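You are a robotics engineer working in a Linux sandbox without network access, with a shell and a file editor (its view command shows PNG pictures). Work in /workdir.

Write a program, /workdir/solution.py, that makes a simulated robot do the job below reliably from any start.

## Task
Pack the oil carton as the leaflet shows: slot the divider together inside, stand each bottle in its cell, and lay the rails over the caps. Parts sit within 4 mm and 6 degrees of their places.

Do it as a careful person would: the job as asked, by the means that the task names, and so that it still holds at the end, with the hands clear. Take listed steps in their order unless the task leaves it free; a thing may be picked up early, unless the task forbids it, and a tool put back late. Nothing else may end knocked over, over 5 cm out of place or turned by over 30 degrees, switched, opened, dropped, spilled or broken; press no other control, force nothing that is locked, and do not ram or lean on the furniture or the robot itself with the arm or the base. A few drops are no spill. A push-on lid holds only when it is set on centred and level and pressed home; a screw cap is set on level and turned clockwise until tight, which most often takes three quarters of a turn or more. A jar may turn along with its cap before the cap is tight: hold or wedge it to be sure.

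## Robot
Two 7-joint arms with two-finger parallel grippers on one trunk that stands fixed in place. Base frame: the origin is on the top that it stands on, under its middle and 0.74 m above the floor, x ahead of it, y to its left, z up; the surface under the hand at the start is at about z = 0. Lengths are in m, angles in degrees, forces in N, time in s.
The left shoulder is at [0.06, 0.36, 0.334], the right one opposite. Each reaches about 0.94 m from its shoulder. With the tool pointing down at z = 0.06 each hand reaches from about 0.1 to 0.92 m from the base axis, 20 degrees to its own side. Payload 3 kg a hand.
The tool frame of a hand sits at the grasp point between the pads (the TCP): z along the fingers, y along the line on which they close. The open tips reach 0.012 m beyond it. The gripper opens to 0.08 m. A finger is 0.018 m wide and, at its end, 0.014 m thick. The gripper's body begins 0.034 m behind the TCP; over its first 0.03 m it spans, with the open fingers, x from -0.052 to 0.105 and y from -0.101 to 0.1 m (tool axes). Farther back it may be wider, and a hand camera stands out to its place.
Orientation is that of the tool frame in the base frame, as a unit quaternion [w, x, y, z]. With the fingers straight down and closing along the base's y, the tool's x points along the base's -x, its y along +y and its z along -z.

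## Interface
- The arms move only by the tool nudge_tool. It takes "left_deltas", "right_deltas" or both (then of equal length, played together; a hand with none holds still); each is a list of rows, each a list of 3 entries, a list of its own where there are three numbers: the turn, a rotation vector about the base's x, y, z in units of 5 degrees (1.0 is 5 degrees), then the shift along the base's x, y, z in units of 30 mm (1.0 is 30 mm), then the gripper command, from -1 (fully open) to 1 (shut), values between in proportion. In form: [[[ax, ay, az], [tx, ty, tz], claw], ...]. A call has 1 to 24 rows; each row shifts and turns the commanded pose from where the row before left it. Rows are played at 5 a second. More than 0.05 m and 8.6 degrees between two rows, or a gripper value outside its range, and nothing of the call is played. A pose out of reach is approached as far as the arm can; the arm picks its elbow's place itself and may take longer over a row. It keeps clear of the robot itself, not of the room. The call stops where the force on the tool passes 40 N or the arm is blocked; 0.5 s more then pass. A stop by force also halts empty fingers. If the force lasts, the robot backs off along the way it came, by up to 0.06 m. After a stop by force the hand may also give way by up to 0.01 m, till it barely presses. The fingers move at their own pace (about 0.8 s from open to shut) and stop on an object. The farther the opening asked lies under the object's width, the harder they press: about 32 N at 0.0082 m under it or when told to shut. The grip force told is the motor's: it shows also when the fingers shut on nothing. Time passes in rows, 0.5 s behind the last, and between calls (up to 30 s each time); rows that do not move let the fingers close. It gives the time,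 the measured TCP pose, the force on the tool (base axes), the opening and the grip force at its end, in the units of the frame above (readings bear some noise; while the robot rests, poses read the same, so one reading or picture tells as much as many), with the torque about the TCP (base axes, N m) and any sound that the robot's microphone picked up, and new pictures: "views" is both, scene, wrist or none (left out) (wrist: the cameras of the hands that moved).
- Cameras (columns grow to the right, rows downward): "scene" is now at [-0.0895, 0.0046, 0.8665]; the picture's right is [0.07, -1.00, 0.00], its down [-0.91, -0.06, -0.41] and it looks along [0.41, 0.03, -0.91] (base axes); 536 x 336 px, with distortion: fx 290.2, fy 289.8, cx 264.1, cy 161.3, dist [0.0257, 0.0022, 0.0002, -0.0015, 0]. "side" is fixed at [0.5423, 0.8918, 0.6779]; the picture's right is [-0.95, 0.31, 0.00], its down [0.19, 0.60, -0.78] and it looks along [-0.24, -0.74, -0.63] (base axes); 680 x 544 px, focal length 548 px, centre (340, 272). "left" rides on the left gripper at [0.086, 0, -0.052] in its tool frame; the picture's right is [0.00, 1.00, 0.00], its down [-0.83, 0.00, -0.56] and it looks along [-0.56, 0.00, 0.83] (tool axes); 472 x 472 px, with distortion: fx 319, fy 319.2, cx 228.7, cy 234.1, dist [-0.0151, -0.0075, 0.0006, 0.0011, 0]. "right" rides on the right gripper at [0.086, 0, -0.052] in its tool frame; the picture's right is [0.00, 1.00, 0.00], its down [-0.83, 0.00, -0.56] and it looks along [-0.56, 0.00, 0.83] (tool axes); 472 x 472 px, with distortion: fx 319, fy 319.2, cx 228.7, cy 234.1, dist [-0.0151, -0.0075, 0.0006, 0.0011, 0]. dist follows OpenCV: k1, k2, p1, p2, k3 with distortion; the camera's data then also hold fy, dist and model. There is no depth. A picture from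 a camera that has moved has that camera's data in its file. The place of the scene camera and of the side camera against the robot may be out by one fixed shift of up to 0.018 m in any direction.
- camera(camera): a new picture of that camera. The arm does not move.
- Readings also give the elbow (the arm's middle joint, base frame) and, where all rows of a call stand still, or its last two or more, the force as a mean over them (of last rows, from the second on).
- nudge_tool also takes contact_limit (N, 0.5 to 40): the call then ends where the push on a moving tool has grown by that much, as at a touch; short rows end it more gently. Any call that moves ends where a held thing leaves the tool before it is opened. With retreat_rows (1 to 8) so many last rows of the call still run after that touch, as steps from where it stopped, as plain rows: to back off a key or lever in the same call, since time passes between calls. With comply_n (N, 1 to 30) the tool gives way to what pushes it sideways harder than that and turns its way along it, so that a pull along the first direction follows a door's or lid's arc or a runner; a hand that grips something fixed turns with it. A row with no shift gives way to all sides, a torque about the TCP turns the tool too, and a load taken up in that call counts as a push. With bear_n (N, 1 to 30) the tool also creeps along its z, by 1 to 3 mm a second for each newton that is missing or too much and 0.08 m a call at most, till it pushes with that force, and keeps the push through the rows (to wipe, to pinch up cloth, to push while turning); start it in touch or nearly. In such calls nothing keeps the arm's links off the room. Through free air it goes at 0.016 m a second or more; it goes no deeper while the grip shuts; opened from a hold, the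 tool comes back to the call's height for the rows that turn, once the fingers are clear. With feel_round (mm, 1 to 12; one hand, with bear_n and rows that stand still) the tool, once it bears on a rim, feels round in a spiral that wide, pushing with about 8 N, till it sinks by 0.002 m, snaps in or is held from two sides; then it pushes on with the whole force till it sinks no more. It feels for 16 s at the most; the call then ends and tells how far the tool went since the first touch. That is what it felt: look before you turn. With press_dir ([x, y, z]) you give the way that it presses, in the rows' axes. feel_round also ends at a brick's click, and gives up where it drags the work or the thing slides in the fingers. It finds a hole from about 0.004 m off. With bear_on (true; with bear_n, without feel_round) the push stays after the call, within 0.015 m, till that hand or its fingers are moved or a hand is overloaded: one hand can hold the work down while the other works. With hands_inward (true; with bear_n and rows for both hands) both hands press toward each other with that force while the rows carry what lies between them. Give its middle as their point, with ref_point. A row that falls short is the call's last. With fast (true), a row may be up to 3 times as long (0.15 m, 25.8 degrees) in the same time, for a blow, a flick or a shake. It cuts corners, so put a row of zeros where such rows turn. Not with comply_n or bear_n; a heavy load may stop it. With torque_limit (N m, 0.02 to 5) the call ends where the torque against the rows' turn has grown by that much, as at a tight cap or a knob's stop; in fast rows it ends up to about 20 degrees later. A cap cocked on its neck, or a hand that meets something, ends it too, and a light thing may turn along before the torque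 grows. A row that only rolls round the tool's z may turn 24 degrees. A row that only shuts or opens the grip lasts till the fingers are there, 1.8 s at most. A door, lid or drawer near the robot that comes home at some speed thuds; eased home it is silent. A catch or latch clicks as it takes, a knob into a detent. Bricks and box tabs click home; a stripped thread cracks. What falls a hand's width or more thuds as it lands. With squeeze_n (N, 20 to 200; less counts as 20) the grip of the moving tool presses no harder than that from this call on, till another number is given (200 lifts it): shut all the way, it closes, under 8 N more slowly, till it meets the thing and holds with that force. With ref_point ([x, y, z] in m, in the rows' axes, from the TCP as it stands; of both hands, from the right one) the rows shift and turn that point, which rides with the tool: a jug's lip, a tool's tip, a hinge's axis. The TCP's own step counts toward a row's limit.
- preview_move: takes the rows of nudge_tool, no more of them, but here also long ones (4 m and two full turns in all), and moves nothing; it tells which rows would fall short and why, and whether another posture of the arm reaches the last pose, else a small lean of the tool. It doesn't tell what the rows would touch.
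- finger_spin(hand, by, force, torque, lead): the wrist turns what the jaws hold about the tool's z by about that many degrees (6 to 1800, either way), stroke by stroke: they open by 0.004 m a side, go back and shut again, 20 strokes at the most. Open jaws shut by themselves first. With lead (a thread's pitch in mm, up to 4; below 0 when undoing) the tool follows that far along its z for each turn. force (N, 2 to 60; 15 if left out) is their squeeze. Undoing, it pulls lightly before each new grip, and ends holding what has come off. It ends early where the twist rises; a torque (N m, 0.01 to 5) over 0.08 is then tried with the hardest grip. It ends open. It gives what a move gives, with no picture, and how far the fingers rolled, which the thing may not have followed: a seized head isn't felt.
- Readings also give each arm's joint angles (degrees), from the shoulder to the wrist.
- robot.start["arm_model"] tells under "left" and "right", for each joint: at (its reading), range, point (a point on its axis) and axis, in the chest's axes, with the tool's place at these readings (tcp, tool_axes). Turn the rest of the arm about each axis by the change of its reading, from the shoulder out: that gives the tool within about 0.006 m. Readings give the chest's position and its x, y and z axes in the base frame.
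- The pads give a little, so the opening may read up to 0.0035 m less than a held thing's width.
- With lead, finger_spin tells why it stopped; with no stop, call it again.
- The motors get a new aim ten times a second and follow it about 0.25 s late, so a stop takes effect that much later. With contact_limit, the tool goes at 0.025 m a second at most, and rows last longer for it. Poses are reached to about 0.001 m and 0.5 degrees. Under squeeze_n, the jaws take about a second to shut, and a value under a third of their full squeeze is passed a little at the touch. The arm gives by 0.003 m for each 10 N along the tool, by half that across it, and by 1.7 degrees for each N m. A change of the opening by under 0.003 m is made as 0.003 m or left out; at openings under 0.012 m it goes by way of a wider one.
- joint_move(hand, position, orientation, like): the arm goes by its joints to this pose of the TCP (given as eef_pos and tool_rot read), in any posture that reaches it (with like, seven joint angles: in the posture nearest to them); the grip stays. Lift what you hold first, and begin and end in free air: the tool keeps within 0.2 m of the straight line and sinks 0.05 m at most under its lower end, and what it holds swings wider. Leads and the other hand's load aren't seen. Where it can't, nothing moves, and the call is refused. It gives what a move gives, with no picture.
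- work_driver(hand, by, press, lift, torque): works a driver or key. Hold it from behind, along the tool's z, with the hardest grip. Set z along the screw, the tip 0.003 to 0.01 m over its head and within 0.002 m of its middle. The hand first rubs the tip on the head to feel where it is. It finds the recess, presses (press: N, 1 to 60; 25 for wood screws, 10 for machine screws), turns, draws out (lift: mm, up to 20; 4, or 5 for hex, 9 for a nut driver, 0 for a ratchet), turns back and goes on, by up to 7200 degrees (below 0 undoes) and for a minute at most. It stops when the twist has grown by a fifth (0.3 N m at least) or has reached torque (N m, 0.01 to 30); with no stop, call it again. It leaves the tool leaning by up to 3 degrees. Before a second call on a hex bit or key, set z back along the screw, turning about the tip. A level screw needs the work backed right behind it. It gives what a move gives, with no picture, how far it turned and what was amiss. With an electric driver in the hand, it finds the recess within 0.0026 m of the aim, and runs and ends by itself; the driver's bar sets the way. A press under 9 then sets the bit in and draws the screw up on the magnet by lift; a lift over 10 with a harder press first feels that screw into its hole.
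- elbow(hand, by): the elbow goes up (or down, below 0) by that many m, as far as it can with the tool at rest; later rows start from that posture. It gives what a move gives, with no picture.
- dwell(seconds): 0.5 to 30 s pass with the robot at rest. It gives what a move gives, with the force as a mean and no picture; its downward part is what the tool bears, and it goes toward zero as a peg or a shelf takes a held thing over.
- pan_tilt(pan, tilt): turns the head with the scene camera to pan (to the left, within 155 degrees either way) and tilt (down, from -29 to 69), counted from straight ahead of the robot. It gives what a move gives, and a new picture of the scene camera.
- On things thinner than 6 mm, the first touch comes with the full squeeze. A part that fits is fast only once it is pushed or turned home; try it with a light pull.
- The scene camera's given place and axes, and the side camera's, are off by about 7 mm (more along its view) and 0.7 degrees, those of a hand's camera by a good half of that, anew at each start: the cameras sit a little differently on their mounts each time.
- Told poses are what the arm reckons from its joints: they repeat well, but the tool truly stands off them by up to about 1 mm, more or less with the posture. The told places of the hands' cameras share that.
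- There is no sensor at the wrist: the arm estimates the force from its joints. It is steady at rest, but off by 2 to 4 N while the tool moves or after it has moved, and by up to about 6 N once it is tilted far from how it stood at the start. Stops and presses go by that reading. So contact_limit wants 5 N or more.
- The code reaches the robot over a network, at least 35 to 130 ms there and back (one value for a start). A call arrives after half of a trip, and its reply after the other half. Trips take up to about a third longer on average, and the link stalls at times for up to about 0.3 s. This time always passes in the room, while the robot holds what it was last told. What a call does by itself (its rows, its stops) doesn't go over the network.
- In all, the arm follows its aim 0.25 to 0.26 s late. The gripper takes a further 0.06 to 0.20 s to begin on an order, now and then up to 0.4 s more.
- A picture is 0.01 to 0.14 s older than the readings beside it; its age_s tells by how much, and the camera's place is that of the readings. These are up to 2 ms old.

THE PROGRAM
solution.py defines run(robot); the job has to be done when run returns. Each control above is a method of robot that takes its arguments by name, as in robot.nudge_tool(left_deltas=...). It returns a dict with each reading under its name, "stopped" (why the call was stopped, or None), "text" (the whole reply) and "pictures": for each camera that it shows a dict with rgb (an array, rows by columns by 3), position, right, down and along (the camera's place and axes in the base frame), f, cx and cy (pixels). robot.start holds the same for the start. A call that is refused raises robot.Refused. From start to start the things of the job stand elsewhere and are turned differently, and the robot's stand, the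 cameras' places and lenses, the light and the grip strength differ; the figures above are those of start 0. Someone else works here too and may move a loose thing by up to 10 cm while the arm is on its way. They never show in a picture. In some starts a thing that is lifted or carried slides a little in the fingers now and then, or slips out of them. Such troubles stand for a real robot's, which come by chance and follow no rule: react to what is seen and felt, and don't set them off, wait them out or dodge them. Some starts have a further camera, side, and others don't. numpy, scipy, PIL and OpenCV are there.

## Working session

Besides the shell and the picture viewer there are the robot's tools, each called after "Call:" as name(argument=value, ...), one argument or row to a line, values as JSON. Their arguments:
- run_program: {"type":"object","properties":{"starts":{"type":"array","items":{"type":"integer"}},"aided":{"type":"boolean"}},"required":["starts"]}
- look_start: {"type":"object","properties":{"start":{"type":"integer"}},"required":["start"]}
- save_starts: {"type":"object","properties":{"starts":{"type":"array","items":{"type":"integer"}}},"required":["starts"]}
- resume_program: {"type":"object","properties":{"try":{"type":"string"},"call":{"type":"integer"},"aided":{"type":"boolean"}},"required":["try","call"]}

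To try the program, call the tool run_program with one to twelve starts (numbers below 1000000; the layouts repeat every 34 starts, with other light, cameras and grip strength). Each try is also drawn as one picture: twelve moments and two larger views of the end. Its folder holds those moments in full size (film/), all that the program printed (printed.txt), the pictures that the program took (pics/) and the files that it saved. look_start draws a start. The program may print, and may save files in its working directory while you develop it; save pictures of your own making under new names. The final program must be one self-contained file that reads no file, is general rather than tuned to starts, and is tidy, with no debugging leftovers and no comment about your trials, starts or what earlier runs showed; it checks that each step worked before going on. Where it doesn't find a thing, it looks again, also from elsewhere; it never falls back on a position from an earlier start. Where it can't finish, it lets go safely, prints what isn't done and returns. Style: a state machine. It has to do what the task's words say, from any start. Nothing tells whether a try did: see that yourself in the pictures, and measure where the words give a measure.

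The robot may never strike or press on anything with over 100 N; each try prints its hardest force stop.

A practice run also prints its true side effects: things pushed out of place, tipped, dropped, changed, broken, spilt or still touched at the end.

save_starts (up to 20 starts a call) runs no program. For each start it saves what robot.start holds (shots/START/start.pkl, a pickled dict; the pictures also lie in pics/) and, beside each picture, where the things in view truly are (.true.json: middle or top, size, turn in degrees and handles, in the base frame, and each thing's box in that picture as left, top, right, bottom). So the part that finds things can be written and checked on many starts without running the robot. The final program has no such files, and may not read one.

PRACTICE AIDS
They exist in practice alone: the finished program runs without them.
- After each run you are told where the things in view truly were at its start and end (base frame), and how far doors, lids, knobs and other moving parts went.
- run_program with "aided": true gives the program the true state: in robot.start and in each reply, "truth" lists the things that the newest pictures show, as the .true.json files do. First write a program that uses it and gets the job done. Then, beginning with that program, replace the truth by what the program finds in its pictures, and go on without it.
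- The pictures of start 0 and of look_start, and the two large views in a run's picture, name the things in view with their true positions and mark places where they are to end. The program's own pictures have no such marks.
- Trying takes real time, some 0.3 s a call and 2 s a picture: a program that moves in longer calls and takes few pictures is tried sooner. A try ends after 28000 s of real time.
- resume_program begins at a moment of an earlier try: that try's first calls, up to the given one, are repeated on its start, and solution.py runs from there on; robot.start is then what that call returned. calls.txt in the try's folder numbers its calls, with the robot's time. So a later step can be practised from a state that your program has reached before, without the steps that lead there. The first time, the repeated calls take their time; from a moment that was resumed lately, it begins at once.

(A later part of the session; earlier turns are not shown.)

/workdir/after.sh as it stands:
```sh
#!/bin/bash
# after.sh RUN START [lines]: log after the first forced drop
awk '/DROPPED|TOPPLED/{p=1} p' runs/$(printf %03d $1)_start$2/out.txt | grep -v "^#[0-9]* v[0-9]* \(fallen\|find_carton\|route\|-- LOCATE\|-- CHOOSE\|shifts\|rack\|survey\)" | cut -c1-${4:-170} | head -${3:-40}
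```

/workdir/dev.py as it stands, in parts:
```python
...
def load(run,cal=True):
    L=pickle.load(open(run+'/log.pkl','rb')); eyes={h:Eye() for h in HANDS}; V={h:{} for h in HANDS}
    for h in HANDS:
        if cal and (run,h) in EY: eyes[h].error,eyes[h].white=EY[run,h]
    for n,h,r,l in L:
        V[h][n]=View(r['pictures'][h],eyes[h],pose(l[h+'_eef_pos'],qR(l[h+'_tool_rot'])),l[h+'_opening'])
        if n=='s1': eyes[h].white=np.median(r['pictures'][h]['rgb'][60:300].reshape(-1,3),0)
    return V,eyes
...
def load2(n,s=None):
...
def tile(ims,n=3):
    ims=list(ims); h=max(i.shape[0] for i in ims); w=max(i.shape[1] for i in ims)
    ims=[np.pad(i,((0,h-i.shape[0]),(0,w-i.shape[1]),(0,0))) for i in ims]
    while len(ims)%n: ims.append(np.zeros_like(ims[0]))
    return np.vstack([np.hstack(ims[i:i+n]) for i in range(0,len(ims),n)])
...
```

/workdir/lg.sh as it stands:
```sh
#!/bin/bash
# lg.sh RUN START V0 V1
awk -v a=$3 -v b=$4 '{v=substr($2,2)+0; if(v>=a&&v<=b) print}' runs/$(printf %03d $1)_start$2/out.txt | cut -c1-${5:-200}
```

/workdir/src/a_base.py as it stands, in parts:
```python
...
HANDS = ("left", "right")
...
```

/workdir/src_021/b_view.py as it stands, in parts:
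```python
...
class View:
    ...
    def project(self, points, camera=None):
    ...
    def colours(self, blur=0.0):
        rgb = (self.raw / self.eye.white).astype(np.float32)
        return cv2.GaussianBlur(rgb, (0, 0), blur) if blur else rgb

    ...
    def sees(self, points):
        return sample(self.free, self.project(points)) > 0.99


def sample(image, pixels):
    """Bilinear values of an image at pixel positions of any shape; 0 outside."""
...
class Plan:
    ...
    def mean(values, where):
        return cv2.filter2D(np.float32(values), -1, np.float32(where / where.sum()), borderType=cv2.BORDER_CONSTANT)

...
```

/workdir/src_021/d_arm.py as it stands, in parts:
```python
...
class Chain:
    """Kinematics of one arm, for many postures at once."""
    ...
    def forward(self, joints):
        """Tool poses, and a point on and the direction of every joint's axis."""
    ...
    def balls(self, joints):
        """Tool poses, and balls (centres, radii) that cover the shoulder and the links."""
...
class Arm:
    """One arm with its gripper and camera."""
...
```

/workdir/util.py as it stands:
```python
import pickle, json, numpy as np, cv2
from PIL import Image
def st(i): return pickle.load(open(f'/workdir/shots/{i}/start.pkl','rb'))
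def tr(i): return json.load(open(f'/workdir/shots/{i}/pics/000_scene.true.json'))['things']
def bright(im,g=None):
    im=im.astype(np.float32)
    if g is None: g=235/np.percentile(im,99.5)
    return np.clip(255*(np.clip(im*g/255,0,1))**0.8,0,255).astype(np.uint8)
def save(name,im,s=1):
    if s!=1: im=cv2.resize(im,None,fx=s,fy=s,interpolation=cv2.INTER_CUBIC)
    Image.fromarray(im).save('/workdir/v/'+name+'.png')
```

Call:
run_program(
  starts=[52,54,56,260,45,46],
  aided=true,
)

```text
start 52: the program ran to its end; ended at 349 s after 193 calls; force stops 0; side effects: none; picture: runs/032_start52/film.png
truly, at the start (base frame, m): oil carton middle [0.314, 0.07, 0.038], turned -90.0 degrees; short strip middle [0.337, 0.229, 0.039], turned 167.0 degrees; short strip middle [0.345, 0.263, 0.039], turned 167.0 degrees; short strip middle [0.353, 0.297, 0.039], turned 167.0 degrees; long strip middle [0.361, 0.331, 0.039], turned 167.0 degrees; long strip middle [0.369, 0.366, 0.039], turned 167.0 degrees; blue oil bottle middle [0.085, 0.107, 0.048], turned -93.0 degrees; green oil bottle middle [0.25, -0.225, 0.048], turned -51.0 degrees; green oil bottle middle [0.304, -0.153, 0.048], turned -150.0 degrees; blue oil bottle middle [0.448, -0.022, 0.048], turned -126.0 degrees; orange oil bottle middle [0.456, -0.1, 0.048], turned -106.0 degrees; orange oil bottle middle [0.374, -0.252, 0.048], turned 30.0 degrees; orange oil bottle middle [0.331, -0.08, 0.048], turned -56.0 degrees; orange oil bottle middle [0.562, -0.257, 0.048], turned -114.0 degrees; blue oil bottle middle [0.439, 0.102, 0.048], turned -133.0 degrees; green oil bottle middle [0.481, -0.277, 0.048], turned -135.0 degrees
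truly, at the end (base frame, m): oil carton middle [0.314, 0.07, 0.038], turned -90.0 degrees; short strip middle [0.337, 0.229, 0.039], turned 167.0 degrees; short strip middle [0.345, 0.263, 0.039], turned 167.0 degrees; short strip middle [0.353, 0.297, 0.039], turned 167.0 degrees; long strip middle [0.361, 0.331, 0.039], turned 167.0 degrees; long strip middle [0.369, 0.366, 0.039], turned 167.0 degrees; blue oil bottle middle [0.085, 0.107, 0.048], turned -93.0 degrees; green oil bottle middle [0.25, -0.225, 0.048], turned -51.0 degrees; green oil bottle middle [0.304, -0.153, 0.048], turned -150.0 degrees; blue oil bottle middle [0.448, -0.022, 0.048], turned -126.0 degrees; orange oil bottle middle [0.315, -0.003, 0.054], turned -77.0 degrees; orange oil bottle middle [0.315, 0.045, 0.054], turned 90.0 degrees; orange oil bottle middle [0.314, 0.094, 0.054], turned -55.0 degrees; orange oil bottle middle [0.425, 0.449, 0.048], turned -131.0 degrees; blue oil bottle middle [0.439, 0.102, 0.048], turned -133.0 degrees; green oil bottle middle [0.481, -0.277, 0.048], turned -135.0 degrees
Not packed: orange, blue, blue, blue, blue, green, green, green, green, rail, rail, rail

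start 54: the program ran to its end; ended at 429 s after 236 calls; force stops 0; side effects: none; picture: runs/032_start54/film.png
truly, at the start (base frame, m): oil carton middle [0.264, 0.155, 0.038], turned -95.0 degrees; short strip middle [0.265, 0.325, 0.039], turned 178.0 degrees; short strip middle [0.266, 0.36, 0.039], turned 178.0 degrees; short strip middle [0.267, 0.395, 0.039], turned 178.0 degrees; long strip middle [0.269, 0.43, 0.039], turned 178.0 degrees; long strip middle [0.27, 0.465, 0.039], turned 178.0 degrees; blue oil bottle middle [0.23, -0.007, 0.048], turned 165.0 degrees; green oil bottle middle [0.13, -0.043, 0.048], turned -149.0 degrees; green oil bottle middle [0.367, -0.269, 0.048], turned 132.0 degrees; blue oil bottle middle [0.122, -0.128, 0.048], turned 4.0 degrees; orange oil bottle middle [0.378, -0.073, 0.048], turned -78.0 degrees; orange oil bottle middle [0.335, -0.141, 0.048], turned -166.0 degrees; orange oil bottle middle [0.399, 0.066, 0.048], turned -97.0 degrees; orange oil bottle middle [0.044, -0.134, 0.048], turned 22.0 degrees; blue oil bottle middle [0.302, -0.075, 0.048], turned 88.0 degrees; green oil bottle middle [0.137, 0.198, 0.048], turned 18.0 degrees
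truly, at the end (base frame, m): oil carton middle [0.264, 0.155, 0.038], turned -95.0 degrees; short strip middle [0.265, 0.325, 0.039], turned 178.0 degrees; short strip middle [0.266, 0.36, 0.039], turned 178.0 degrees; short strip middle [0.267, 0.395, 0.039], turned 178.0 degrees; long strip middle [0.269, 0.43, 0.039], turned 178.0 degrees; long strip middle [0.27, 0.465, 0.039], turned 178.0 degrees; blue oil bottle middle [0.32, 0.224, 0.054], turned 152.0 degrees; green oil bottle middle [0.13, -0.043, 0.048], turned -149.0 degrees; green oil bottle middle [0.367, -0.269, 0.048], turned 132.0 degrees; blue oil bottle middle [0.21, 0.086, 0.054], turned 44.0 degrees; orange oil bottle middle [0.378, -0.073, 0.048], turned -78.0 degrees; orange oil bottle middle [0.335, -0.141, 0.048], turned -166.0 degrees; orange oil bottle middle [0.399, 0.066, 0.048], turned -97.0 degrees; orange oil bottle middle [0.044, -0.134, 0.048], turned 22.0 degrees; blue oil bottle middle [0.307, 0.079, 0.054], turned -23.0 degrees; green oil bottle middle [0.137, 0.198, 0.048], turned 18.0 degrees
Not packed: blue, green, green, green, green, orange, orange, orange, orange, rail, rail, rail

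start 56: the program ran to its end; ended at 551 s after 275 calls; force stops 0; side effects: none; picture: runs/032_start56/film.png
truly, at the start (base frame, m): oil carton middle [0.325, 0.014, 0.038], turned -84.0 degrees; short strip middle [0.332, 0.174, 0.039], turned -170.0 degrees; short strip middle [0.326, 0.209, 0.039], turned -170.0 degrees; short strip middle [0.32, 0.243, 0.039], turned -170.0 degrees; long strip middle [0.314, 0.278, 0.039], turned -170.0 degrees; long strip middle [0.309, 0.312, 0.039], turned -170.0 degrees; green oil bottle middle [0.532, -0.346, 0.048], turned -29.0 degrees; green oil bottle middle [0.46, 0.07, 0.048], turned -100.0 degrees; blue oil bottle middle [0.209, -0.161, 0.048], turned -127.0 degrees; orange oil bottle middle [0.376, -0.481, 0.048], turned 148.0 degrees; orange oil bottle middle [0.359, -0.141, 0.048], turned -96.0 degrees; orange oil bottle middle [0.268, -0.263, 0.048], turned -138.0 degrees; orange oil bottle middle [0.615, -0.135, 0.048], turned 28.0 degrees; blue oil bottle middle [0.475, -0.131, 0.048], turned 172.0 degrees; green oil bottle middle [0.16, -0.076, 0.048], turned -126.0 degrees; green oil bottle middle [0.38, -0.287, 0.048], turned 139.0 degrees
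truly, at the end (base frame, m): oil carton middle [0.324, 0.014, 0.038], turned -83.0 degrees; short strip middle [0.332, 0.174, 0.039], turned -170.0 degrees; short strip middle [0.326, 0.209, 0.039], turned -170.0 degrees; short strip middle [0.32, 0.243, 0.039], turned -170.0 degrees; long strip middle [0.314, 0.278, 0.039], turned -170.0 degrees; long strip middle [0.309, 0.312, 0.039], turned -170.0 degrees; blue oil bottle middle [0.151, 0.004, 0.048], turned 10.0 degrees; green oil bottle middle [0.376, -0.004, 0.054], turned -23.0 degrees; green oil bottle middle [0.372, 0.045, 0.054], turned 175.0 degrees; blue oil bottle middle [0.209, -0.161, 0.048], turned -127.0 degrees; orange oil bottle middle [0.376, -0.481, 0.048], turned 148.0 degrees; orange oil bottle middle [0.359, -0.141, 0.048], turned -96.0 degrees; orange oil bottle middle [0.268, -0.263, 0.048], turned -138.0 degrees; orange oil bottle middle [0.615, -0.135, 0.048], turned 28.0 degrees; blue oil bottle middle [0.475, -0.131, 0.048], turned 172.0 degrees; green oil bottle middle [0.278, -0.017, 0.054], turned -74.0 degrees
Not packed: green, orange, orange, orange, orange, blue, blue, blue, blue, rail, rail, rail

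start 260: the program ran to its end; ended at 437 s after 243 calls; force stops 0; side effects: none; picture: runs/032_start260/film.png
truly, at the start (base frame, m): oil carton middle [0.325, 0.014, 0.038], turned -84.0 degrees; short strip middle [0.332, 0.174, 0.039], turned -170.0 degrees; short strip middle [0.326, 0.209, 0.039], turned -170.0 degrees; short strip middle [0.32, 0.243, 0.039], turned -170.0 degrees; long strip middle [0.314, 0.278, 0.039], turned -170.0 degrees; long strip middle [0.309, 0.312, 0.039], turned -170.0 degrees; blue oil bottle middle [0.151, 0.004, 0.048], turned 10.0 degrees; green oil bottle middle [0.532, -0.346, 0.048], turned -29.0 degrees; green oil bottle middle [0.46, 0.07, 0.048], turned -100.0 degrees; blue oil bottle middle [0.209, -0.161, 0.048], turned -127.0 degrees; orange oil bottle middle [0.376, -0.481, 0.048], turned 148.0 degrees; orange oil bottle middle [0.359, -0.141, 0.048], turned -96.0 degrees; orange oil bottle middle [0.268, -0.263, 0.048], turned -138.0 degrees; orange oil bottle middle [0.615, -0.135, 0.048], turned 28.0 degrees; blue oil bottle middle [0.475, -0.131, 0.048], turned 172.0 degrees; green oil bottle middle [0.16, -0.076, 0.048], turned -126.0 degrees
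truly, at the end (base frame, m): oil carton middle [0.325, 0.014, 0.038], turned -84.0 degrees; short strip middle [0.332, 0.174, 0.039], turned -170.0 degrees; short strip middle [0.326, 0.209, 0.039], turned -170.0 degrees; short strip middle [0.32, 0.243, 0.039], turned -170.0 degrees; long strip middle [0.314, 0.278, 0.039], turned -170.0 degrees; long strip middle [0.309, 0.312, 0.039], turned -170.0 degrees; blue oil bottle middle [0.366, 0.093, 0.054], turned -178.0 degrees; green oil bottle middle [0.532, -0.346, 0.048], turned -29.0 degrees; green oil bottle middle [0.46, 0.07, 0.048], turned -100.0 degrees; blue oil bottle middle [0.283, -0.065, 0.054], turned 41.0 degrees; orange oil bottle middle [0.376, -0.481, 0.048], turned 148.0 degrees; orange oil bottle middle [0.359, -0.141, 0.048], turned -96.0 degrees; orange oil bottle middle [0.268, -0.263, 0.048], turned -138.0 degrees; orange oil bottle middle [0.615, -0.135, 0.048], turned 28.0 degrees; blue oil bottle middle [0.383, -0.055, 0.054], turned -167.0 degrees; green oil bottle middle [0.16, -0.076, 0.048], turned -126.0 degrees
Not packed: blue, green, green, green, green, orange, orange, orange, orange, rail, rail, rail

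start 45: the program ran to its end; ended at 455 s after 233 calls; force stops 0; side effects: none; picture: runs/032_start45/film.png
truly, at the start (base frame, m): oil carton middle [0.156, 0.158, 0.038], turned 177.0 degrees; short strip middle [0.334, 0.323, 0.039], turned -171.0 degrees; short strip middle [0.329, 0.357, 0.039], turned -171.0 degrees; short strip middle [0.324, 0.392, 0.039], turned -171.0 degrees; long strip middle [0.318, 0.426, 0.039], turned -171.0 degrees; long strip middle [0.313, 0.461, 0.039], turned -171.0 degrees; blue oil bottle middle [0.482, -0.134, 0.048], turned 10.0 degrees; green oil bottle middle [0.377, -0.022, 0.048], turned 7.0 degrees; green oil bottle middle [0.37, -0.14, 0.048], turned -103.0 degrees; blue oil bottle middle [0.379, 0.091, 0.048], turned -131.0 degrees; orange oil bottle middle [0.302, -0.052, 0.048], turned 27.0 degrees; orange oil bottle middle [0.305, 0.022, 0.048], turned 50.0 degrees; orange oil bottle middle [0.028, -0.092, 0.048], turned 11.0 degrees; orange oil bottle middle [0.314, -0.269, 0.048], turned -64.0 degrees; blue oil bottle middle [0.348, 0.256, 0.048], turned -175.0 degrees; green oil bottle middle [0.089, 0.016, 0.048], turned 98.0 degrees
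truly, at the end (base frame, m): oil carton middle [0.156, 0.158, 0.038], turned 177.0 degrees; short strip middle [0.334, 0.323, 0.039], turned -171.0 degrees; short strip middle [0.329, 0.357, 0.039], turned -171.0 degrees; short strip middle [0.324, 0.392, 0.039], turned -171.0 degrees; long strip middle [0.318, 0.426, 0.039], turned -171.0 degrees; long strip middle [0.313, 0.461, 0.039], turned -171.0 degrees; blue oil bottle middle [0.085, 0.21, 0.054], turned -38.0 degrees; green oil bottle middle [0.377, -0.022, 0.048], turned 7.0 degrees; green oil bottle middle [0.37, -0.14, 0.048], turned -103.0 degrees; blue oil bottle middle [0.081, 0.111, 0.054], turned -134.0 degrees; orange oil bottle middle [0.302, -0.052, 0.048], turned 27.0 degrees; orange oil bottle middle [0.305, 0.022, 0.048], turned 50.0 degrees; orange oil bottle middle [0.028, -0.092, 0.048], turned 11.0 degrees; orange oil bottle middle [0.314, -0.269, 0.048], turned -64.0 degrees; blue oil bottle middle [0.5, 0.677, 0.048], turned -15.0 degrees; green oil bottle middle [0.089, 0.016, 0.048], turned 98.0 degrees
Not packed: blue, green, green, green, green, orange, orange, orange, orange, rail, rail, rail

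start 46: the program ran to its end; ended at 514 s after 164 calls; force stops 0; side effects: pressed on rack with the arm or base; picture: runs/032_start46/film.png
truly, at the start (base frame, m): oil carton middle [0.264, 0.17, 0.038], turned -90.0 degrees; short strip middle [0.318, 0.329, 0.039], turned 161.0 degrees; short strip middle [0.33, 0.362, 0.039], turned 161.0 degrees; short strip middle [0.341, 0.395, 0.039], turned 161.0 degrees; long strip middle [0.352, 0.429, 0.039], turned 161.0 degrees; long strip middle [0.364, 0.462, 0.039], turned 161.0 degrees; blue oil bottle middle [0.285, 0.017, 0.048], turned -145.0 degrees; green oil bottle middle [0.124, 0.133, 0.048], turned -94.0 degrees; green oil bottle middle [0.399, 0.081, 0.048], turned 60.0 degrees; blue oil bottle middle [0.428, 0.23, 0.048], turned -149.0 degrees; orange oil bottle middle [0.074, -0.082, 0.048], turned -110.0 degrees; orange oil bottle middle [0.285, -0.064, 0.048], turned -163.0 degrees; orange oil bottle middle [0.178, -0.031, 0.048], turned 71.0 degrees; orange oil bottle middle [0.529, -0.123, 0.048], turned -31.0 degrees; blue oil bottle middle [0.512, -0.206, 0.048], turned 138.0 degrees; green oil bottle middle [0.243, -0.133, 0.048], turned 112.0 degrees
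truly, at the end (base frame, m): oil carton middle [0.264, 0.17, 0.038], turned -90.0 degrees; short strip middle [0.318, 0.329, 0.039], turned 161.0 degrees; short strip middle [0.33, 0.362, 0.039], turned 161.0 degrees; short strip middle [0.341, 0.395, 0.039], turned 161.0 degrees; long strip middle [0.352, 0.429, 0.039], turned 161.0 degrees; long strip middle [0.364, 0.462, 0.039], turned 161.0 degrees; blue oil bottle middle [0.285, 0.017, 0.048], turned -145.0 degrees; green oil bottle middle [0.124, 0.133, 0.048], turned -94.0 degrees; green oil bottle middle [0.399, 0.081, 0.048], turned 60.0 degrees; blue oil bottle middle [0.428, 0.23, 0.048], turned -149.0 degrees; orange oil bottle middle [0.074, -0.082, 0.048], turned -110.0 degrees; orange oil bottle middle [0.284, -0.057, 0.02], turned -165.0 degrees; orange oil bottle middle [0.185, -0.033, 0.02], turned 75.0 degrees; orange oil bottle middle [0.265, 0.096, 0.054], turned -46.0 degrees; blue oil bottle middle [0.512, -0.206, 0.048], turned 138.0 degrees; green oil bottle middle [0.243, -0.133, 0.048], turned 112.0 degrees
Not packed: orange, orange, orange, blue, blue, blue, blue, green, green, green, green, rail, rail, rail
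```

```bash
cd /workdir && for s in 46 56; do echo == $s; ./after.sh 32 $s 400 170 | grep -v "sight\|carton\|held\|-- INSERT\|-- SET_DOWN\|at seat\|overlook\|-- LOST\|grip" | head -40; done; grep -h END runs/032*/out.txt
```

```text
== 46
#41 v12 TOPPLED -42
#41 v12 LOST orange [285.  -64.3 116.9] 0.0597
#45 v14 -- SURVEY
#53 v16 NOTE joint_move {'stopped': 'stopped (right hand): the arm was blocked (upper arm on something outside); the commanded pose is now the measured one', 'the right u
#59 v17 NOTE joint_move {'stopped': 'stopped (right hand): the arm was blocked (upper arm on something outside); the commanded pose is now the measured one', 'the right u
#62 v17 NOTE joint_move {'stopped': 'stopped (right hand): the arm was blocked (upper arm on something outside); the commanded pose is now the measured one', 'the right u
#65 v17 -- SURVEY
#74 v18 NOTE joint_move {'stopped': 'stopped (right hand): the arm was blocked (upper arm on something outside); the commanded pose is now the measured one', 'the right u
#75 v18 NOTE joint_move {'the right upper arm leant on something, up to 14 N': ''}
#84 v21 plan orange right 2.5 PROPER hold 0 [ 527.82 -123.13] [ 21.  11.   6. 123.  -2.  56.  -2.] slot
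#85 v21 plan orange right 2.6 PROPER hold 0 [176.46 -31.84] [ 56. -18.  15. 157.   5.  51.  -8.] slot
#85 v21 plan orange left 4.8 PROPER hold 0 [176.46 -31.84] [ 58.  -8.  18. 147.  -3.  50. -28.] slot
#88 v21 REFUSED joint_move it found no way there; nothing moved
#88 v21 plan orange left 4.8 PROPER hold 0 [ 527.82 -123.13] [ 42.  34.   7.  87.  -9.  68. -23.] slot
#110 v26 plan orange left 5.6 PROPER hold 3 [ 73.23 -81.42] [ 61.   4.  19. 133.  24.  65.  36.] slot
#112 v26 REFUSED joint_move it found no way there; nothing moved
#112 v26 plan orange right 6.8 PROPER hold 0 [176.46 -31.84] [ 55. -19.  13. 158.  14.  50.  28.] slot
#113 v26 plan orange left 8.0 PROPER hold 3 [ 73.23 -81.42] [ 61.  -3.  18. 143.  39.  53.  52.] slot
#116 v26 REFUSED joint_move it found no way there; nothing moved
#116 v26 plan orange left 8.8 PROPER hold 2 [176.46 -31.84] [ 55.  -2.  17. 139.   5.  63.   9.] slot
#118 v26 REFUSED joint_move it found no way there; nothing moved
#118 v26 plan orange left 11.0 PROPER hold 2 [176.46 -31.84] [ 59.  -3.  18. 140. -10.  61. -22.] slot
#120 v26 REFUSED joint_move it found no way there; nothing moved
#120 v26 plan orange left 11.1 PROPER hold 3 [ 73.23 -81.42] [ 26.   1.  53. 138.  31.  59.  44.] slot
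#122 v26 REFUSED joint_move it found no way there; nothing moved
#122 v26 plan orange right 13.1 PROPER hold 0 [176.46 -31.84] [ 56. -21.  12. 160.  19.  46.  53.] slot
#123 v26 plan orange left 13.5 PROPER hold 3 [ 73.23 -81.42] [ 28.  10.  54. 130.  11.  69.  32.] slot
#126 v26 REFUSED joint_move it found no way there; nothing moved
#126 v26 plan orange left 15.3 PROPER hold 2 [176.46 -31.84] [ 53.  -6.  15. 144.  21.  56.  38.] slot
#140 v29 TOPPLED 42
#140 v29 LOST orange [178.3 -31.3 117.5] 0.0597
#144 v31 -- SURVEY
#158 v35 plan orange left 15.7 PROPER hold 3 [ 73.23 -81.5 ] [ 97.   6. -15. 129.  20.  71.  25.] slot
#160 v35 REFUSED joint_move it found no way there; nothing moved
#160 v35 plan orange left 17.8 PROPER hold 3 [ 73.23 -81.5 ] [ 95.   1. -16. 138.  32.  60.  44.] slot
#162 v35 REFUSED joint_move it found no way there; nothing moved
#162 v35 plan orange right 20.1 PROPER hold 3 [ 73.23 -81.5 ] [ 86. -28. -14. 166.  23.  59.  45.] slot
#163 v35 -- FINISH
#164 v35 END cpu 358 MB 327 time [513.9]
== 56
#40 v12 TOPPLED -42
#40 v12 LOST green [460.2  69.5 116.9] 0.0605
#44 v14 -- SURVEY
#60 v21 plan green left 15.7 ACROSS hold 23 [491.61  69.15] [ 25.  15.   9. 128.  11.  55.  26.] [0.6 0.5]
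#66 v23 -- SURVEY
#82 v30 plan green left 17.7 ACROSS hold 23 [491.84  69.32] [ 25.  15.   9. 128.  11.  55.  27.] [0.6 0.5]
#88 v32 -- SURVEY
#104 v39 plan green left 19.7 ACROSS hold 23 [491.45  70.26] [ 25.  15.   9. 128.  11.  55.  26.] [0.6 0.5]
#110 v41 -- SURVEY
#126 v48 plan green left 21.7 ACROSS hold 23 [491.58  68.34] [ 25.  15.   9. 128.  11.  55.  26.] [0.6 0.5]
#145 v52 plan green right 2.2 PROPER hold 0 [ 530.87 -345.68] [  1.   2.   0. 134.   0.  53.   1.] slot
#165 v57 plan green right 2.4 PROPER hold 0 [ 379.46 -287.23] [ 10. -22.   2. 160.   4.  51.   9.] slot
#178 v60 TOPPLED 42
#178 v60 LOST green [ 380.4 -288.1  116.6] 0.0596
#182 v62 -- SURVEY
#197 v69 plan green left 2.9 PROPER hold 0 [158.92 -75.96] [ 58.  -2.  18. 140.   7.  51.  26.] slot
#216 v74 plan green left 15.5 PROPER hold 6 [594.84 500.1 ] [-14.   5.  -0. 151.  25.  10. -40.] [0.55 0.5 ]
#234 v78 plan green left 2.4 PROPER hold 0 [550. 500.] [-12.   8.  -4. 126.   0.  55.  -1.] slot
#254 v83 plan green right 9.6 ACROSS hold 11 [ 338.67 -287.33] [   9.   -7.    2.  157.    6.   50. -172.] [ 0.4 -0.3]
#270 v87 NOTE nudge_tool {'stopped': "stopped in row 10 (right hand): the force on the tool changed by as much as was asked; the commanded pose now lies on the row's line
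#274 v87 -- FINISH
#275 v87 END cpu 212 MB 327 time [551.1]
#243 v72 END cpu 158 MB 326 time [437.0]
#233 v64 END cpu 157 MB 327 time [454.8]
#164 v35 END cpu 358 MB 327 time [513.9]
#193 v56 END cpu 125 MB 327 time [348.9]
#236 v64 END cpu 146 MB 326 time [428.6]
#275 v87 END cpu 212 MB 327 time [551.1]
```

View /workdir/runs/032_start46/film.png

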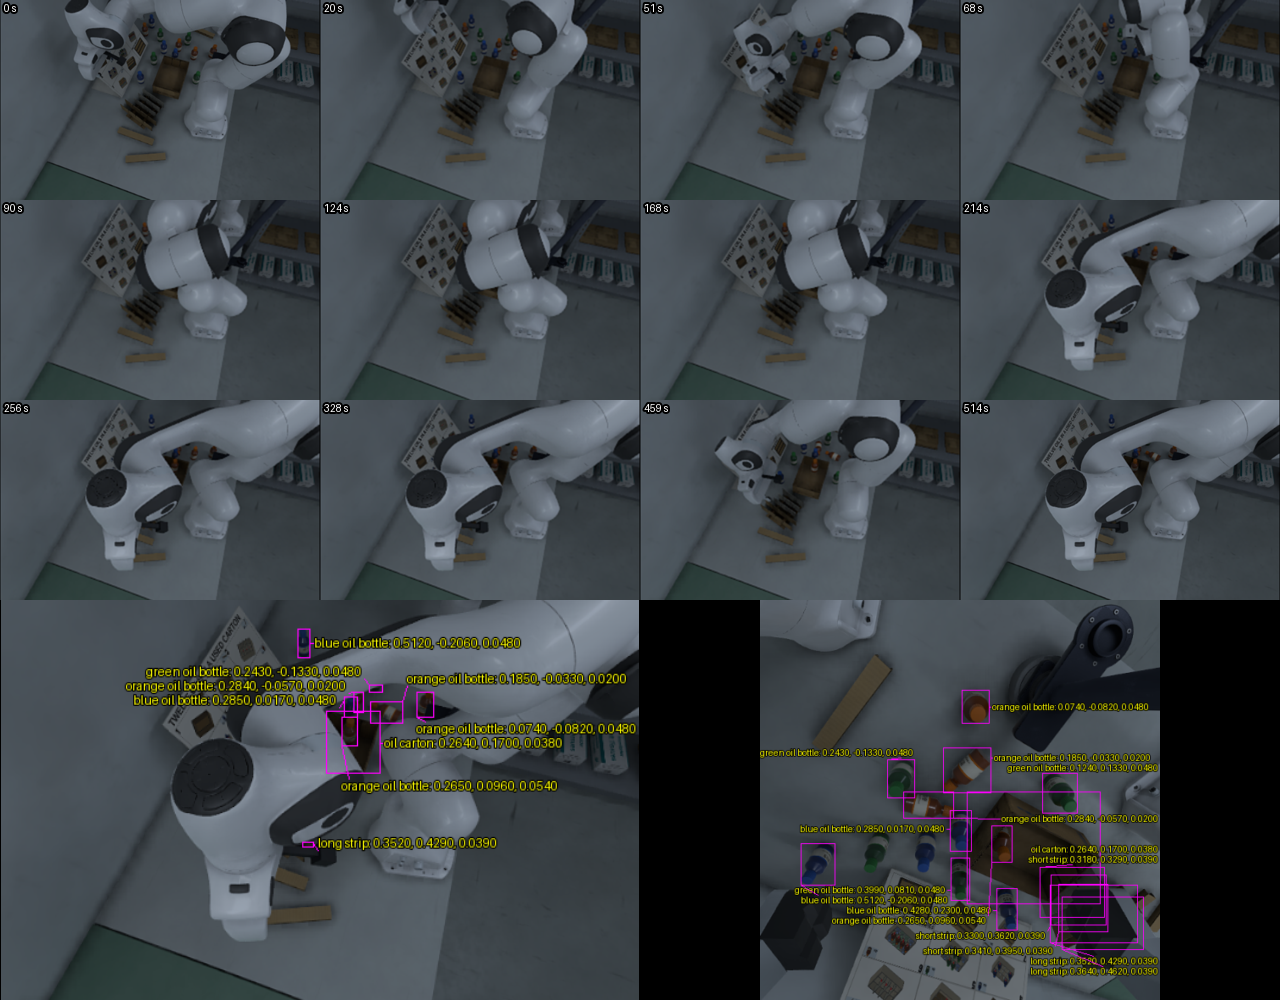

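```bash
cd /workdir && ./lg.sh 32 46 14 19 300 | head -30; cat > t.py <<'E'
import pickle, numpy as np
np.set_printoptions(precision=3, suppress=True, linewidth=200)
d=pickle.load(open('runs/032_start46/dev.pkl','rb'))
for n,name,k,r in d['log']:
    if 44<=n<=76 and name=='joint_move' and k['hand']=='right':
        h='right'
        print(n,np.round(k['like']),np.array(k['position']),'->', np.array(r[h+'_eef_pos']), np.round(r[h+'_joint angles']), r[h+'_elbow'], (r['stopped'] or '')[:30], [a for a in r if 'lean' in a])
E
python t.py
```

```text
#45 v14 -- SURVEY
#45 v14 route left None [-52.8  12.8 103.4 155.8 -42.7  -2.4  16. ] [-39.55 -38.99 -10.68 141.14  -6.86  77.44 -26.4 ]
#46 v14 route left None [-67.9  39.  127.6 148.9 -44.3  30.9  16.9] [-39.55 -38.99 -10.68 141.14  -6.86  77.44 -26.4 ]
#48 v15 route left None [-67.9  39.  127.6 148.9 -44.3  30.9  16.9] [-39.55 -38.99 -10.68 141.14  -6.86  77.44 -26.4 ]
#49 v15 route left None [-67.8  39.  127.5 148.9 -44.3  30.8  16.9] [-39.55 -38.99 -10.68 141.14  -6.86  77.44 -26.4 ]
#51 v16 route left None [-67.8  39.  127.5 148.9 -44.3  30.8  16.9] [-39.55 -38.99 -10.68 141.14  -6.86  77.44 -26.4 ]
#52 v16 route left None [-67.8  39.  127.5 148.9 -44.3  30.8  16.9] [-39.55 -38.99 -10.68 141.14  -6.86  77.44 -26.4 ]
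#52 v16 route right 2 [ 11.6  -4.5   7.  101.4  -6.5 116.4 -13. ] [ 46.36 -41.32  13.51 134.56  15.5   99.49  26.29]
#53 v16 NOTE joint_move {'stopped': 'stopped (right hand): the arm was blocked (upper arm on something outside); the commanded pose is now the measured one', 'the right upper arm leant on something, up to 128 N': '', 'stopped (right hand)': 'the arm was 
#54 v16 route right 3 [ 12.6  -4.6   6.1 101.5  -6.7 116.3 -13. ] [ 56.32 -60.02  15.44 148.65  16.16  94.56  34.41]
#58 v17 route right 2 [ 55.2 -60.3  16.  148.7  16.7  94.7  33.4] [-39.24 -39.05 -10.9  141.15  -7.01  77.48 -26.22]
#59 v17 NOTE joint_move {'stopped': 'stopped (right hand): the arm was blocked (upper arm on something outside); the commanded pose is now the measured one', 'the right upper arm leant on something, up to 30 N': '', 'stopped (right hand)': 'the arm was b
#61 v17 route right 2 [ 54.3 -60.6  16.4 148.8  17.1  94.7  32.8] [-39.24 -39.05 -10.9  141.15  -7.01  77.48 -26.22]
#62 v17 NOTE joint_move {'stopped': 'stopped (right hand): the arm was blocked (upper arm on something outside); the commanded pose is now the measured one', 'the right upper arm leant on something, up to 162 N': '', 'stopped (right hand)': 'the arm was 
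#63 v17 route left None [-67.8  39.  127.5 148.9 -44.3  30.8  16.9] [ 39.2   -4.46  11.71 103.13  13.34 112.99  22.34]
#63 v17 route left None [-67.8  39.  127.5 148.9 -44.3  30.8  16.9] [ 36.09  -8.28  10.42 107.96  19.36 109.3   32.67]
#63 v17 route left None [-67.8  39.  127.5 148.9 -44.3  30.8  16.9] [ 33.78 -13.25   8.89 113.95  24.84 104.58  42.81]
#63 v17 route left None [-67.8  39.  127.5 148.9 -44.3  30.8  16.9] [ 32.54 -19.16   7.17 120.71  29.59  98.94  53.15]
#63 v17 route right None [ 55.  -60.4  15.9 148.8  16.6  94.5  33.5] [-39.24 -39.05 -10.9  141.15  -7.01  77.48 -26.22]
#64 v17 route right None [ 55.1 -60.3  15.9 148.8  16.7  94.5  33.4] [-39.24 -39.05 -10.9  141.15  -7.01  77.48 -26.22]
#64 v17 route left None [-67.8  39.  127.5 148.9 -44.3  30.8  16.9] [ 14.23  -5.28   4.61 103.78  -6.47 114.81 -12.27]
#64 v17 route left None [-67.8  39.  127.5 148.9 -44.3  30.8  16.9] [ 10.9   -4.41   3.26 102.64  -0.3  115.76  -0.99]
#64 v17 route left None [-67.8  39.  127.5 148.9 -44.3  30.8  16.9] [  7.38  -5.09   2.02 103.53   5.95 115.08  10.23]
#64 v17 route left None [-67.8  39.  127.5 148.9 -44.3  30.8  16.9] [  4.14  -7.26   0.67 106.35  11.95 112.86  21.28]
#64 v17 route right None [ 55.1 -60.3  15.9 148.8  16.7  94.5  33.4] [-39.24 -39.05 -10.9  141.15  -7.01  77.48 -26.22]
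#65 v17 route right None [ 55.1 -60.3  15.9 148.8  16.7  94.5  33.4] [-39.24 -39.05 -10.9  141.15  -7.01  77.48 -26.22]
#65 v17 route left None [-67.8  39.  127.5 148.9 -44.3  30.8  16.9] [-15.8  -19.4   -2.51 119.47 -19.58 108.44 -34.45]
#65 v17 route left None [-67.8  39.  127.5 148.9 -44.3  30.8  16.9] [-13.99 -24.42  -0.6  124.85 -24.07 104.01 -45.27]
#65 v17 route left None [-67.8  39.  127.5 148.9 -44.3  30.8  16.9] [-18.35 -15.56  -4.35 115.11 -14.42 111.83 -23.82]
#65 v17 route left None [-67.8  39.  127.5 148.9 -44.3  30.8  16.9] [-21.5  -13.02  -6.02 112.1   -8.78 114.07 -13.17]
47 [-13. -24.  -1. 123. -24. 105. -45.] [ 0.366 -0.532  0.471] -> [ 0.364 -0.533  0.472] [-13. -24.  -1. 123. -24. 105. -45.] [0.0092, -0.3499, 0.6559]  []
50 [ 14.  -4.   5. 101.  -7. 116. -12.] [ 0.456 -0.252  0.471] -> [ 0.455 -0.253  0.471] [ 12.  -4.   7. 101.  -6. 116. -13.] [0.1141, -0.339, 0.6549]  []
53 [ 34. -59.  10. 141.  12. 113.  11.] [ 0.151 -0.2    0.478] -> [ 0.205 -0.191  0.491] [ 30. -48.   9. 134.   8. 113.   7.] [-0.1039, -0.4371, 0.6059] stopped (right hand): the arm  ['the right upper arm leant on something, up to 128 N']
54 [ 12.  -4.   7. 101.  -6. 116. -13.] [ 0.455 -0.253  0.471] -> [ 0.455 -0.253  0.472] [ 13.  -5.   6. 102.  -7. 116. -13.] [0.1128, -0.3391, 0.656]  []
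55 [ 16. -24.   7. 118.  -3. 120. -10.] [ 0.335 -0.253  0.491] -> [ 0.335 -0.252  0.492] [ 14. -24.   8. 118.  -2. 120. -10.] [0.004, -0.363, 0.6558]  []
56 [ 43. -44.  14. 129.  12. 113.  22.] [ 0.141 -0.123  0.501] -> [ 0.141 -0.123  0.501] [ 43. -44.  14. 129.  12. 112.  22.] [-0.0729, -0.457, 0.6162]  []
57 [ 56. -60.  15. 149.  16.  95.  34.] [ 0.083 -0.119  0.431] -> [ 0.084 -0.118  0.431] [ 55. -60.  16. 149.  17.  95.  33.] [-0.0931, -0.5399, 0.5599]  []
59 [ 12. -72.   3. 150.   6. 103.   8.] [ 0.218 -0.292  0.459] -> [ 0.099 -0.125  0.434] [ 57. -60.  13. 149.  14.  94.  35.] [-0.0841, -0.545, 0.561] stopped (right hand): the arm  ['the right upper arm leant on something, up to 30 N']
60 [ 55. -60.  16. 149.  17.  95.  33.] [ 0.084 -0.119  0.431] -> [ 0.085 -0.119  0.431] [ 54. -61.  16. 149.  17.  95.  33.] [-0.097, -0.539, 0.558]  []
62 [  8. -49.   2. 142.   5.  89.   4.] [ 0.338 -0.293  0.459] -> [ 0.093 -0.119  0.43 ] [ 56. -59.  14. 149.  16.  94.  32.] [-0.0859, -0.5402, 0.5639] stopped (right hand): the arm  ['the right upper arm leant on something, up to 162 N']
63 [ 54. -61.  16. 149.  17.  95.  33.] [ 0.085 -0.119  0.431] -> [ 0.085 -0.119  0.431] [ 55. -60.  16. 149.  17.  94.  34.] [-0.0931, -0.5399, 0.5591]  []
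74 [-27. -55.  -7. 148.  -5.  88. -11.] [ 0.27 -0.52  0.44] -> [ 0.103 -0.122  0.432] [ 53. -60.  15. 149.  16.  94.  32.] [-0.0989, -0.534, 0.5601] stopped (right hand): the arm  ['the right upper arm leant on something, up to 30 N']
75 [ 55. -60.  16. 149.  17.  94.  33.] [ 0.085 -0.119  0.431] -> [ 0.086 -0.118  0.43 ] [ 54. -60.  17. 149.  17.  95.  32.] [-0.098, -0.536, 0.5591]  ['the right upper arm leant on something, up to 14 N']
```

```bash
cd /workdir && cat > t37.py <<'E'
from dev import *
import os
class R: start=st(46%34)
a=Arm(R,'right')
def back(ch,q):
    t,c,r=ch.balls(np.array(q,float)); p=ch.forward(np.array(q,float))[1]
    return (c[:,:7,0]-r[:7]), p[:,2]
for q in ([30,-48,9,134,8,113,7],[57,-60,13,149,14,94,35],[56,-59,14,149,16,94,32],[43,-44,14,129,12,112,22],[55,-60,16,149,17,95,33],a.parked):
    b,p=back(a.chain,[q]); print(np.round(q),b[0]*1000,p[0]*1000)
res=[]
for f in sorted(glob.glob('runs/0[12][0-9]_start*/dev.pkl')):
    s=int(f.split('start')[1].split('/')[0]); 
    try: D=pickle.load(open(f,'rb'))
    except Exception: continue
    for h in HANDS:
        Q=[r[h+'_joint angles'] for n,name,k,r in D['log'] if h+'_joint angles' in r]
        if not Q: continue
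        ch=Chain(st(s%34),h); b,p=back(ch,Q); i=b.min(1).argmin()
        res.append((round(b.min()*1000),f.split('/')[1],h,np.round(Q[i]),round(p[:,0].min()*1000),[x for n,name,k,r in D['log'] for x in r if 'leant' in x][:1]))
res.sort(key=lambda r:r[0])
for r in res[:14]: print(r)
print([r[:3] for r in res if r[5]], len(res), np.percentile([r[0] for r in res],(10,25,50,75)))
E
OMP_NUM_THREADS=1 python t37.py
```

```text
[ 30 -48   9 134   8 113   7] [  22.17  -37.88  -65.85 -116.69 -167.52 -144.14 -196.77] [-143.18 -477.53  545.23]
[ 57 -60  13 149  14  94  35] [  42.48  -58.19  -49.53  -86.77 -124.   -110.96 -190.04] [ -88.78 -589.6   491.78]
[ 56 -59  14 149  16  94  32] [  41.9   -57.61  -50.26  -88.1  -125.93 -113.4  -192.08] [ -91.2  -584.65  496.53]
[ 43 -44  14 129  12 112  22] [  33.08  -48.8   -53.    -93.11 -133.23 -104.35 -175.39] [-100.33 -509.81  561.1 ]
[ 55 -60  16 149  17  95  33] [  41.31  -57.02  -51.91  -91.12 -130.34 -121.63 -199.63] [ -96.71 -584.26  491.78]
[-39. -39. -11. 141.  -7.  77. -26.] [ -45.81   30.1   -51.13  -89.68 -128.24 -156.31  -90.16] [ -94.09 -234.06  579.2 ]
(-258, '012_start113', 'left', array([-14., -59.,  72., 171.,  64.,  93.,  -6.]), -208, [])
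(-258, '019_start181', 'left', array([-24., -78.,  72., 169.,  60., 114., -18.]), -223, [])
(-256, '014_start147', 'left', array([-13., -61.,  64., 170.,  57.,  98.,  -5.]), -208, [])
(-255, '012_start120', 'left', array([ 20., -62.,   6., 164.,   5.,  87., -14.]), -202, [])
(-251, '014_start137', 'left', array([ 10., -61.,   2., 157.,   5.,  89., -86.]), -213, [])
(-236, '028_start57', 'left', array([ -8., -57.,  -4., 166.,  -6.,  87.,  -8.]), -204, [])
(-226, '014_start142', 'left', array([ -6., -57.,   7., 166.,  23.,  82.,   5.]), -203, [])
(-224, '012_start119', 'left', array([  5., -55.,   0., 155.,   6.,  83., -75.]), -199, [])
(-224, '026_start49', 'left', array([ 28., -57.,   2., 169.,  -4.,  67., -94.]), -173, [])
(-221, '027_start48', 'left', array([ 21., -53.,   6., 163.,   2.,  85., -12.]), -177, [])
(-220, '021_start48', 'left', array([ 21., -53.,   5., 163.,   1.,  85., -12.]), -177, [])
(-214, '013_start132', 'left', array([  8., -52.,   2., 162.,  -0.,  70., -48.]), -188, ['the right wrist leant on something, up to 46 N'])
(-214, '019_start200', 'left', array([  8., -52.,   2., 162.,   0.,  71., -48.]), -188, [])
(-214, '028_start49', 'left', array([ 31., -54.,   6., 168.,  -0.,  66., -91.]), -159, [])
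[(-214, '013_start132', 'left'), (-159, '013_start132', 'right')] 220 [-193.2 -160.  -159.  -159. ]
```

```bash
cd /workdir && python - <<'E'
from dev import *
import os
ims=[]
for s in (12,0,5,20):
    f=glob.glob('shots/%d/pics/*side.png'%s); print(s,f)
    if f: ims.append(bright(np.array(Image.open(f[0]).convert('RGB'))))
save('a',tile(ims[:4],2))
E
```

```text
12 ['shots/12/pics/000_side.png']
0 ['shots/0/pics/000_side.png']
5 ['shots/5/pics/000_side.png']
20 ['shots/20/pics/000_side.png']
```

View /workdir/v/a.png

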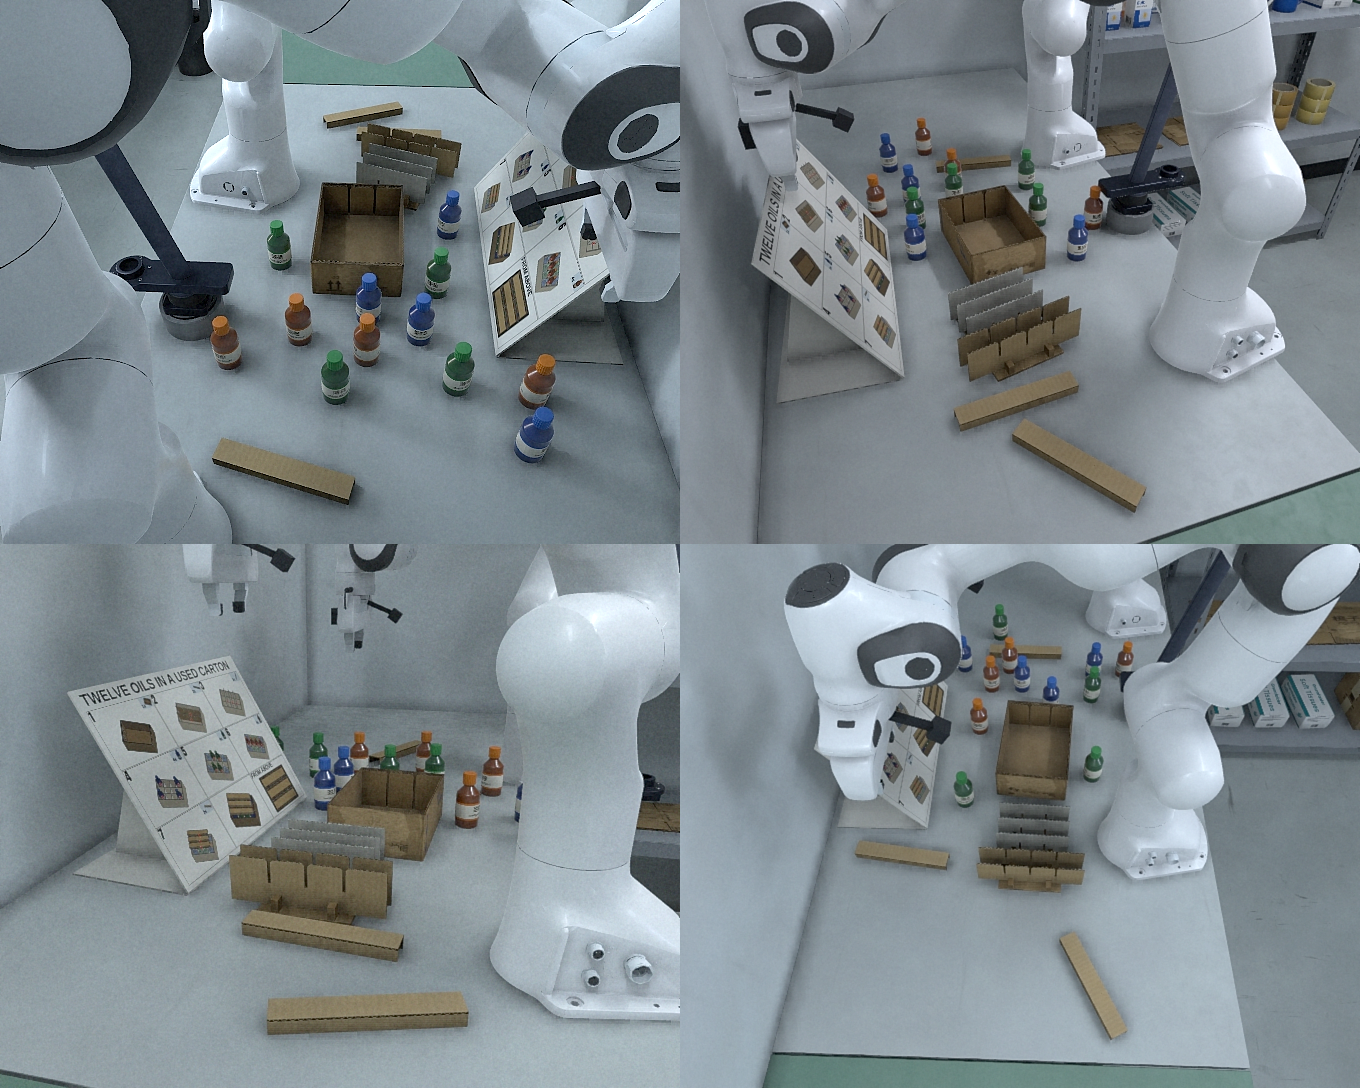

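```bash
cd /workdir && cat > t38.py <<'E'
from dev import *
seen={}
for f in sorted(glob.glob('runs/0[12][0-9]_start*/dev.pkl'),reverse=True):
    s=int(f.split('start')[1].split('/')[0]); n=int(f.split('/')[1][:3])
    if s%34 in seen or n in (15,16,17,18,23): continue
    try: V,D=load2(n,s); v=V[5]; r=V[0]
    except Exception as e: continue
    ys=np.arange(0.3,0.95,0.004); P=np.c_[np.full(len(ys),0.3),ys,0*ys]
    g=sample(v.colours(2)@np.float32([-1,1,0])/(v.colours(2).mean(-1)+.05),v.project(P)); ok=v.sees(P)
    k=np.flatnonzero((g>0.15)&ok&(np.roll(g,-6)>0.15))
    seen[s%34]=(s,n,round(float(ys[k[0]]),2) if len(k) else None,round(D['keep']['scene'][0]['wall'],3) if 'wall' in D['keep']['scene'][0] else None)
for k in sorted(seen,key=lambda k:-(seen[k][2] or 9)): print(k,seen[k],end='; ')
E
OMP_NUM_THREADS=1 python t38.py
```

```text
14 (48, 27, 0.8, np.float64(0.702)); 20 (54, 25, 0.8, np.float64(0.7)); 13 (47, 21, 0.8, np.float64(0.7)); 29 (267, 22, 0.79, np.float64(0.698)); 27 (265, 22, 0.79, np.float64(0.702)); 12 (216, 20, 0.79, np.float64(0.696)); 11 (181, 19, 0.79, np.float64(0.7)); 15 (49, 29, 0.74, np.float64(0.694)); 18 (52, 27, 0.7, np.float64(0.752)); 25 (263, 22, 0.7, np.float64(0.752)); 26 (264, 22, 0.69, np.float64(0.748)); 16 (50, 21, 0.69, np.float64(0.752)); 1 (171, 19, 0.69, np.float64(0.748)); 4 (208, 20, 0.65, np.float64(0.752)); 8 (42, 29, 0.64, np.float64(0.75)); 23 (57, 28, 0.64, np.float64(0.756)); 21 (55, 27, 0.64, np.float64(0.748)); 19 (53, 27, 0.64, np.float64(0.748)); 10 (44, 27, 0.64, np.float64(0.748)); 7 (41, 27, 0.64, np.float64(0.748)); 5 (39, 27, 0.64, np.float64(0.75)); 2 (36, 26, 0.64, np.float64(0.75)); 0 (34, 26, 0.64, np.float64(0.754)); 33 (271, 22, 0.64, np.float64(0.748)); 32 (270, 22, 0.64, np.float64(0.75)); 31 (269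, 22, 0.64, np.float64(0.754)); 24 (262, 22, 0.64, np.float64(0.75)); 22 (260, 22, 0.64, np.float64(0.756)); 17 (51, 21, 0.64, np.float64(0.75)); 9 (213, 20, 0.64, np.float64(0.748)); 6 (176, 19, 0.64, np.float64(0.748)); 3 (173, 19, 0.64, np.float64(0.752)); 28 (232, 20, 0.44, np.float64(0.748)); 30 (200, 19, 0.44, np.float64(0.756)); 
```

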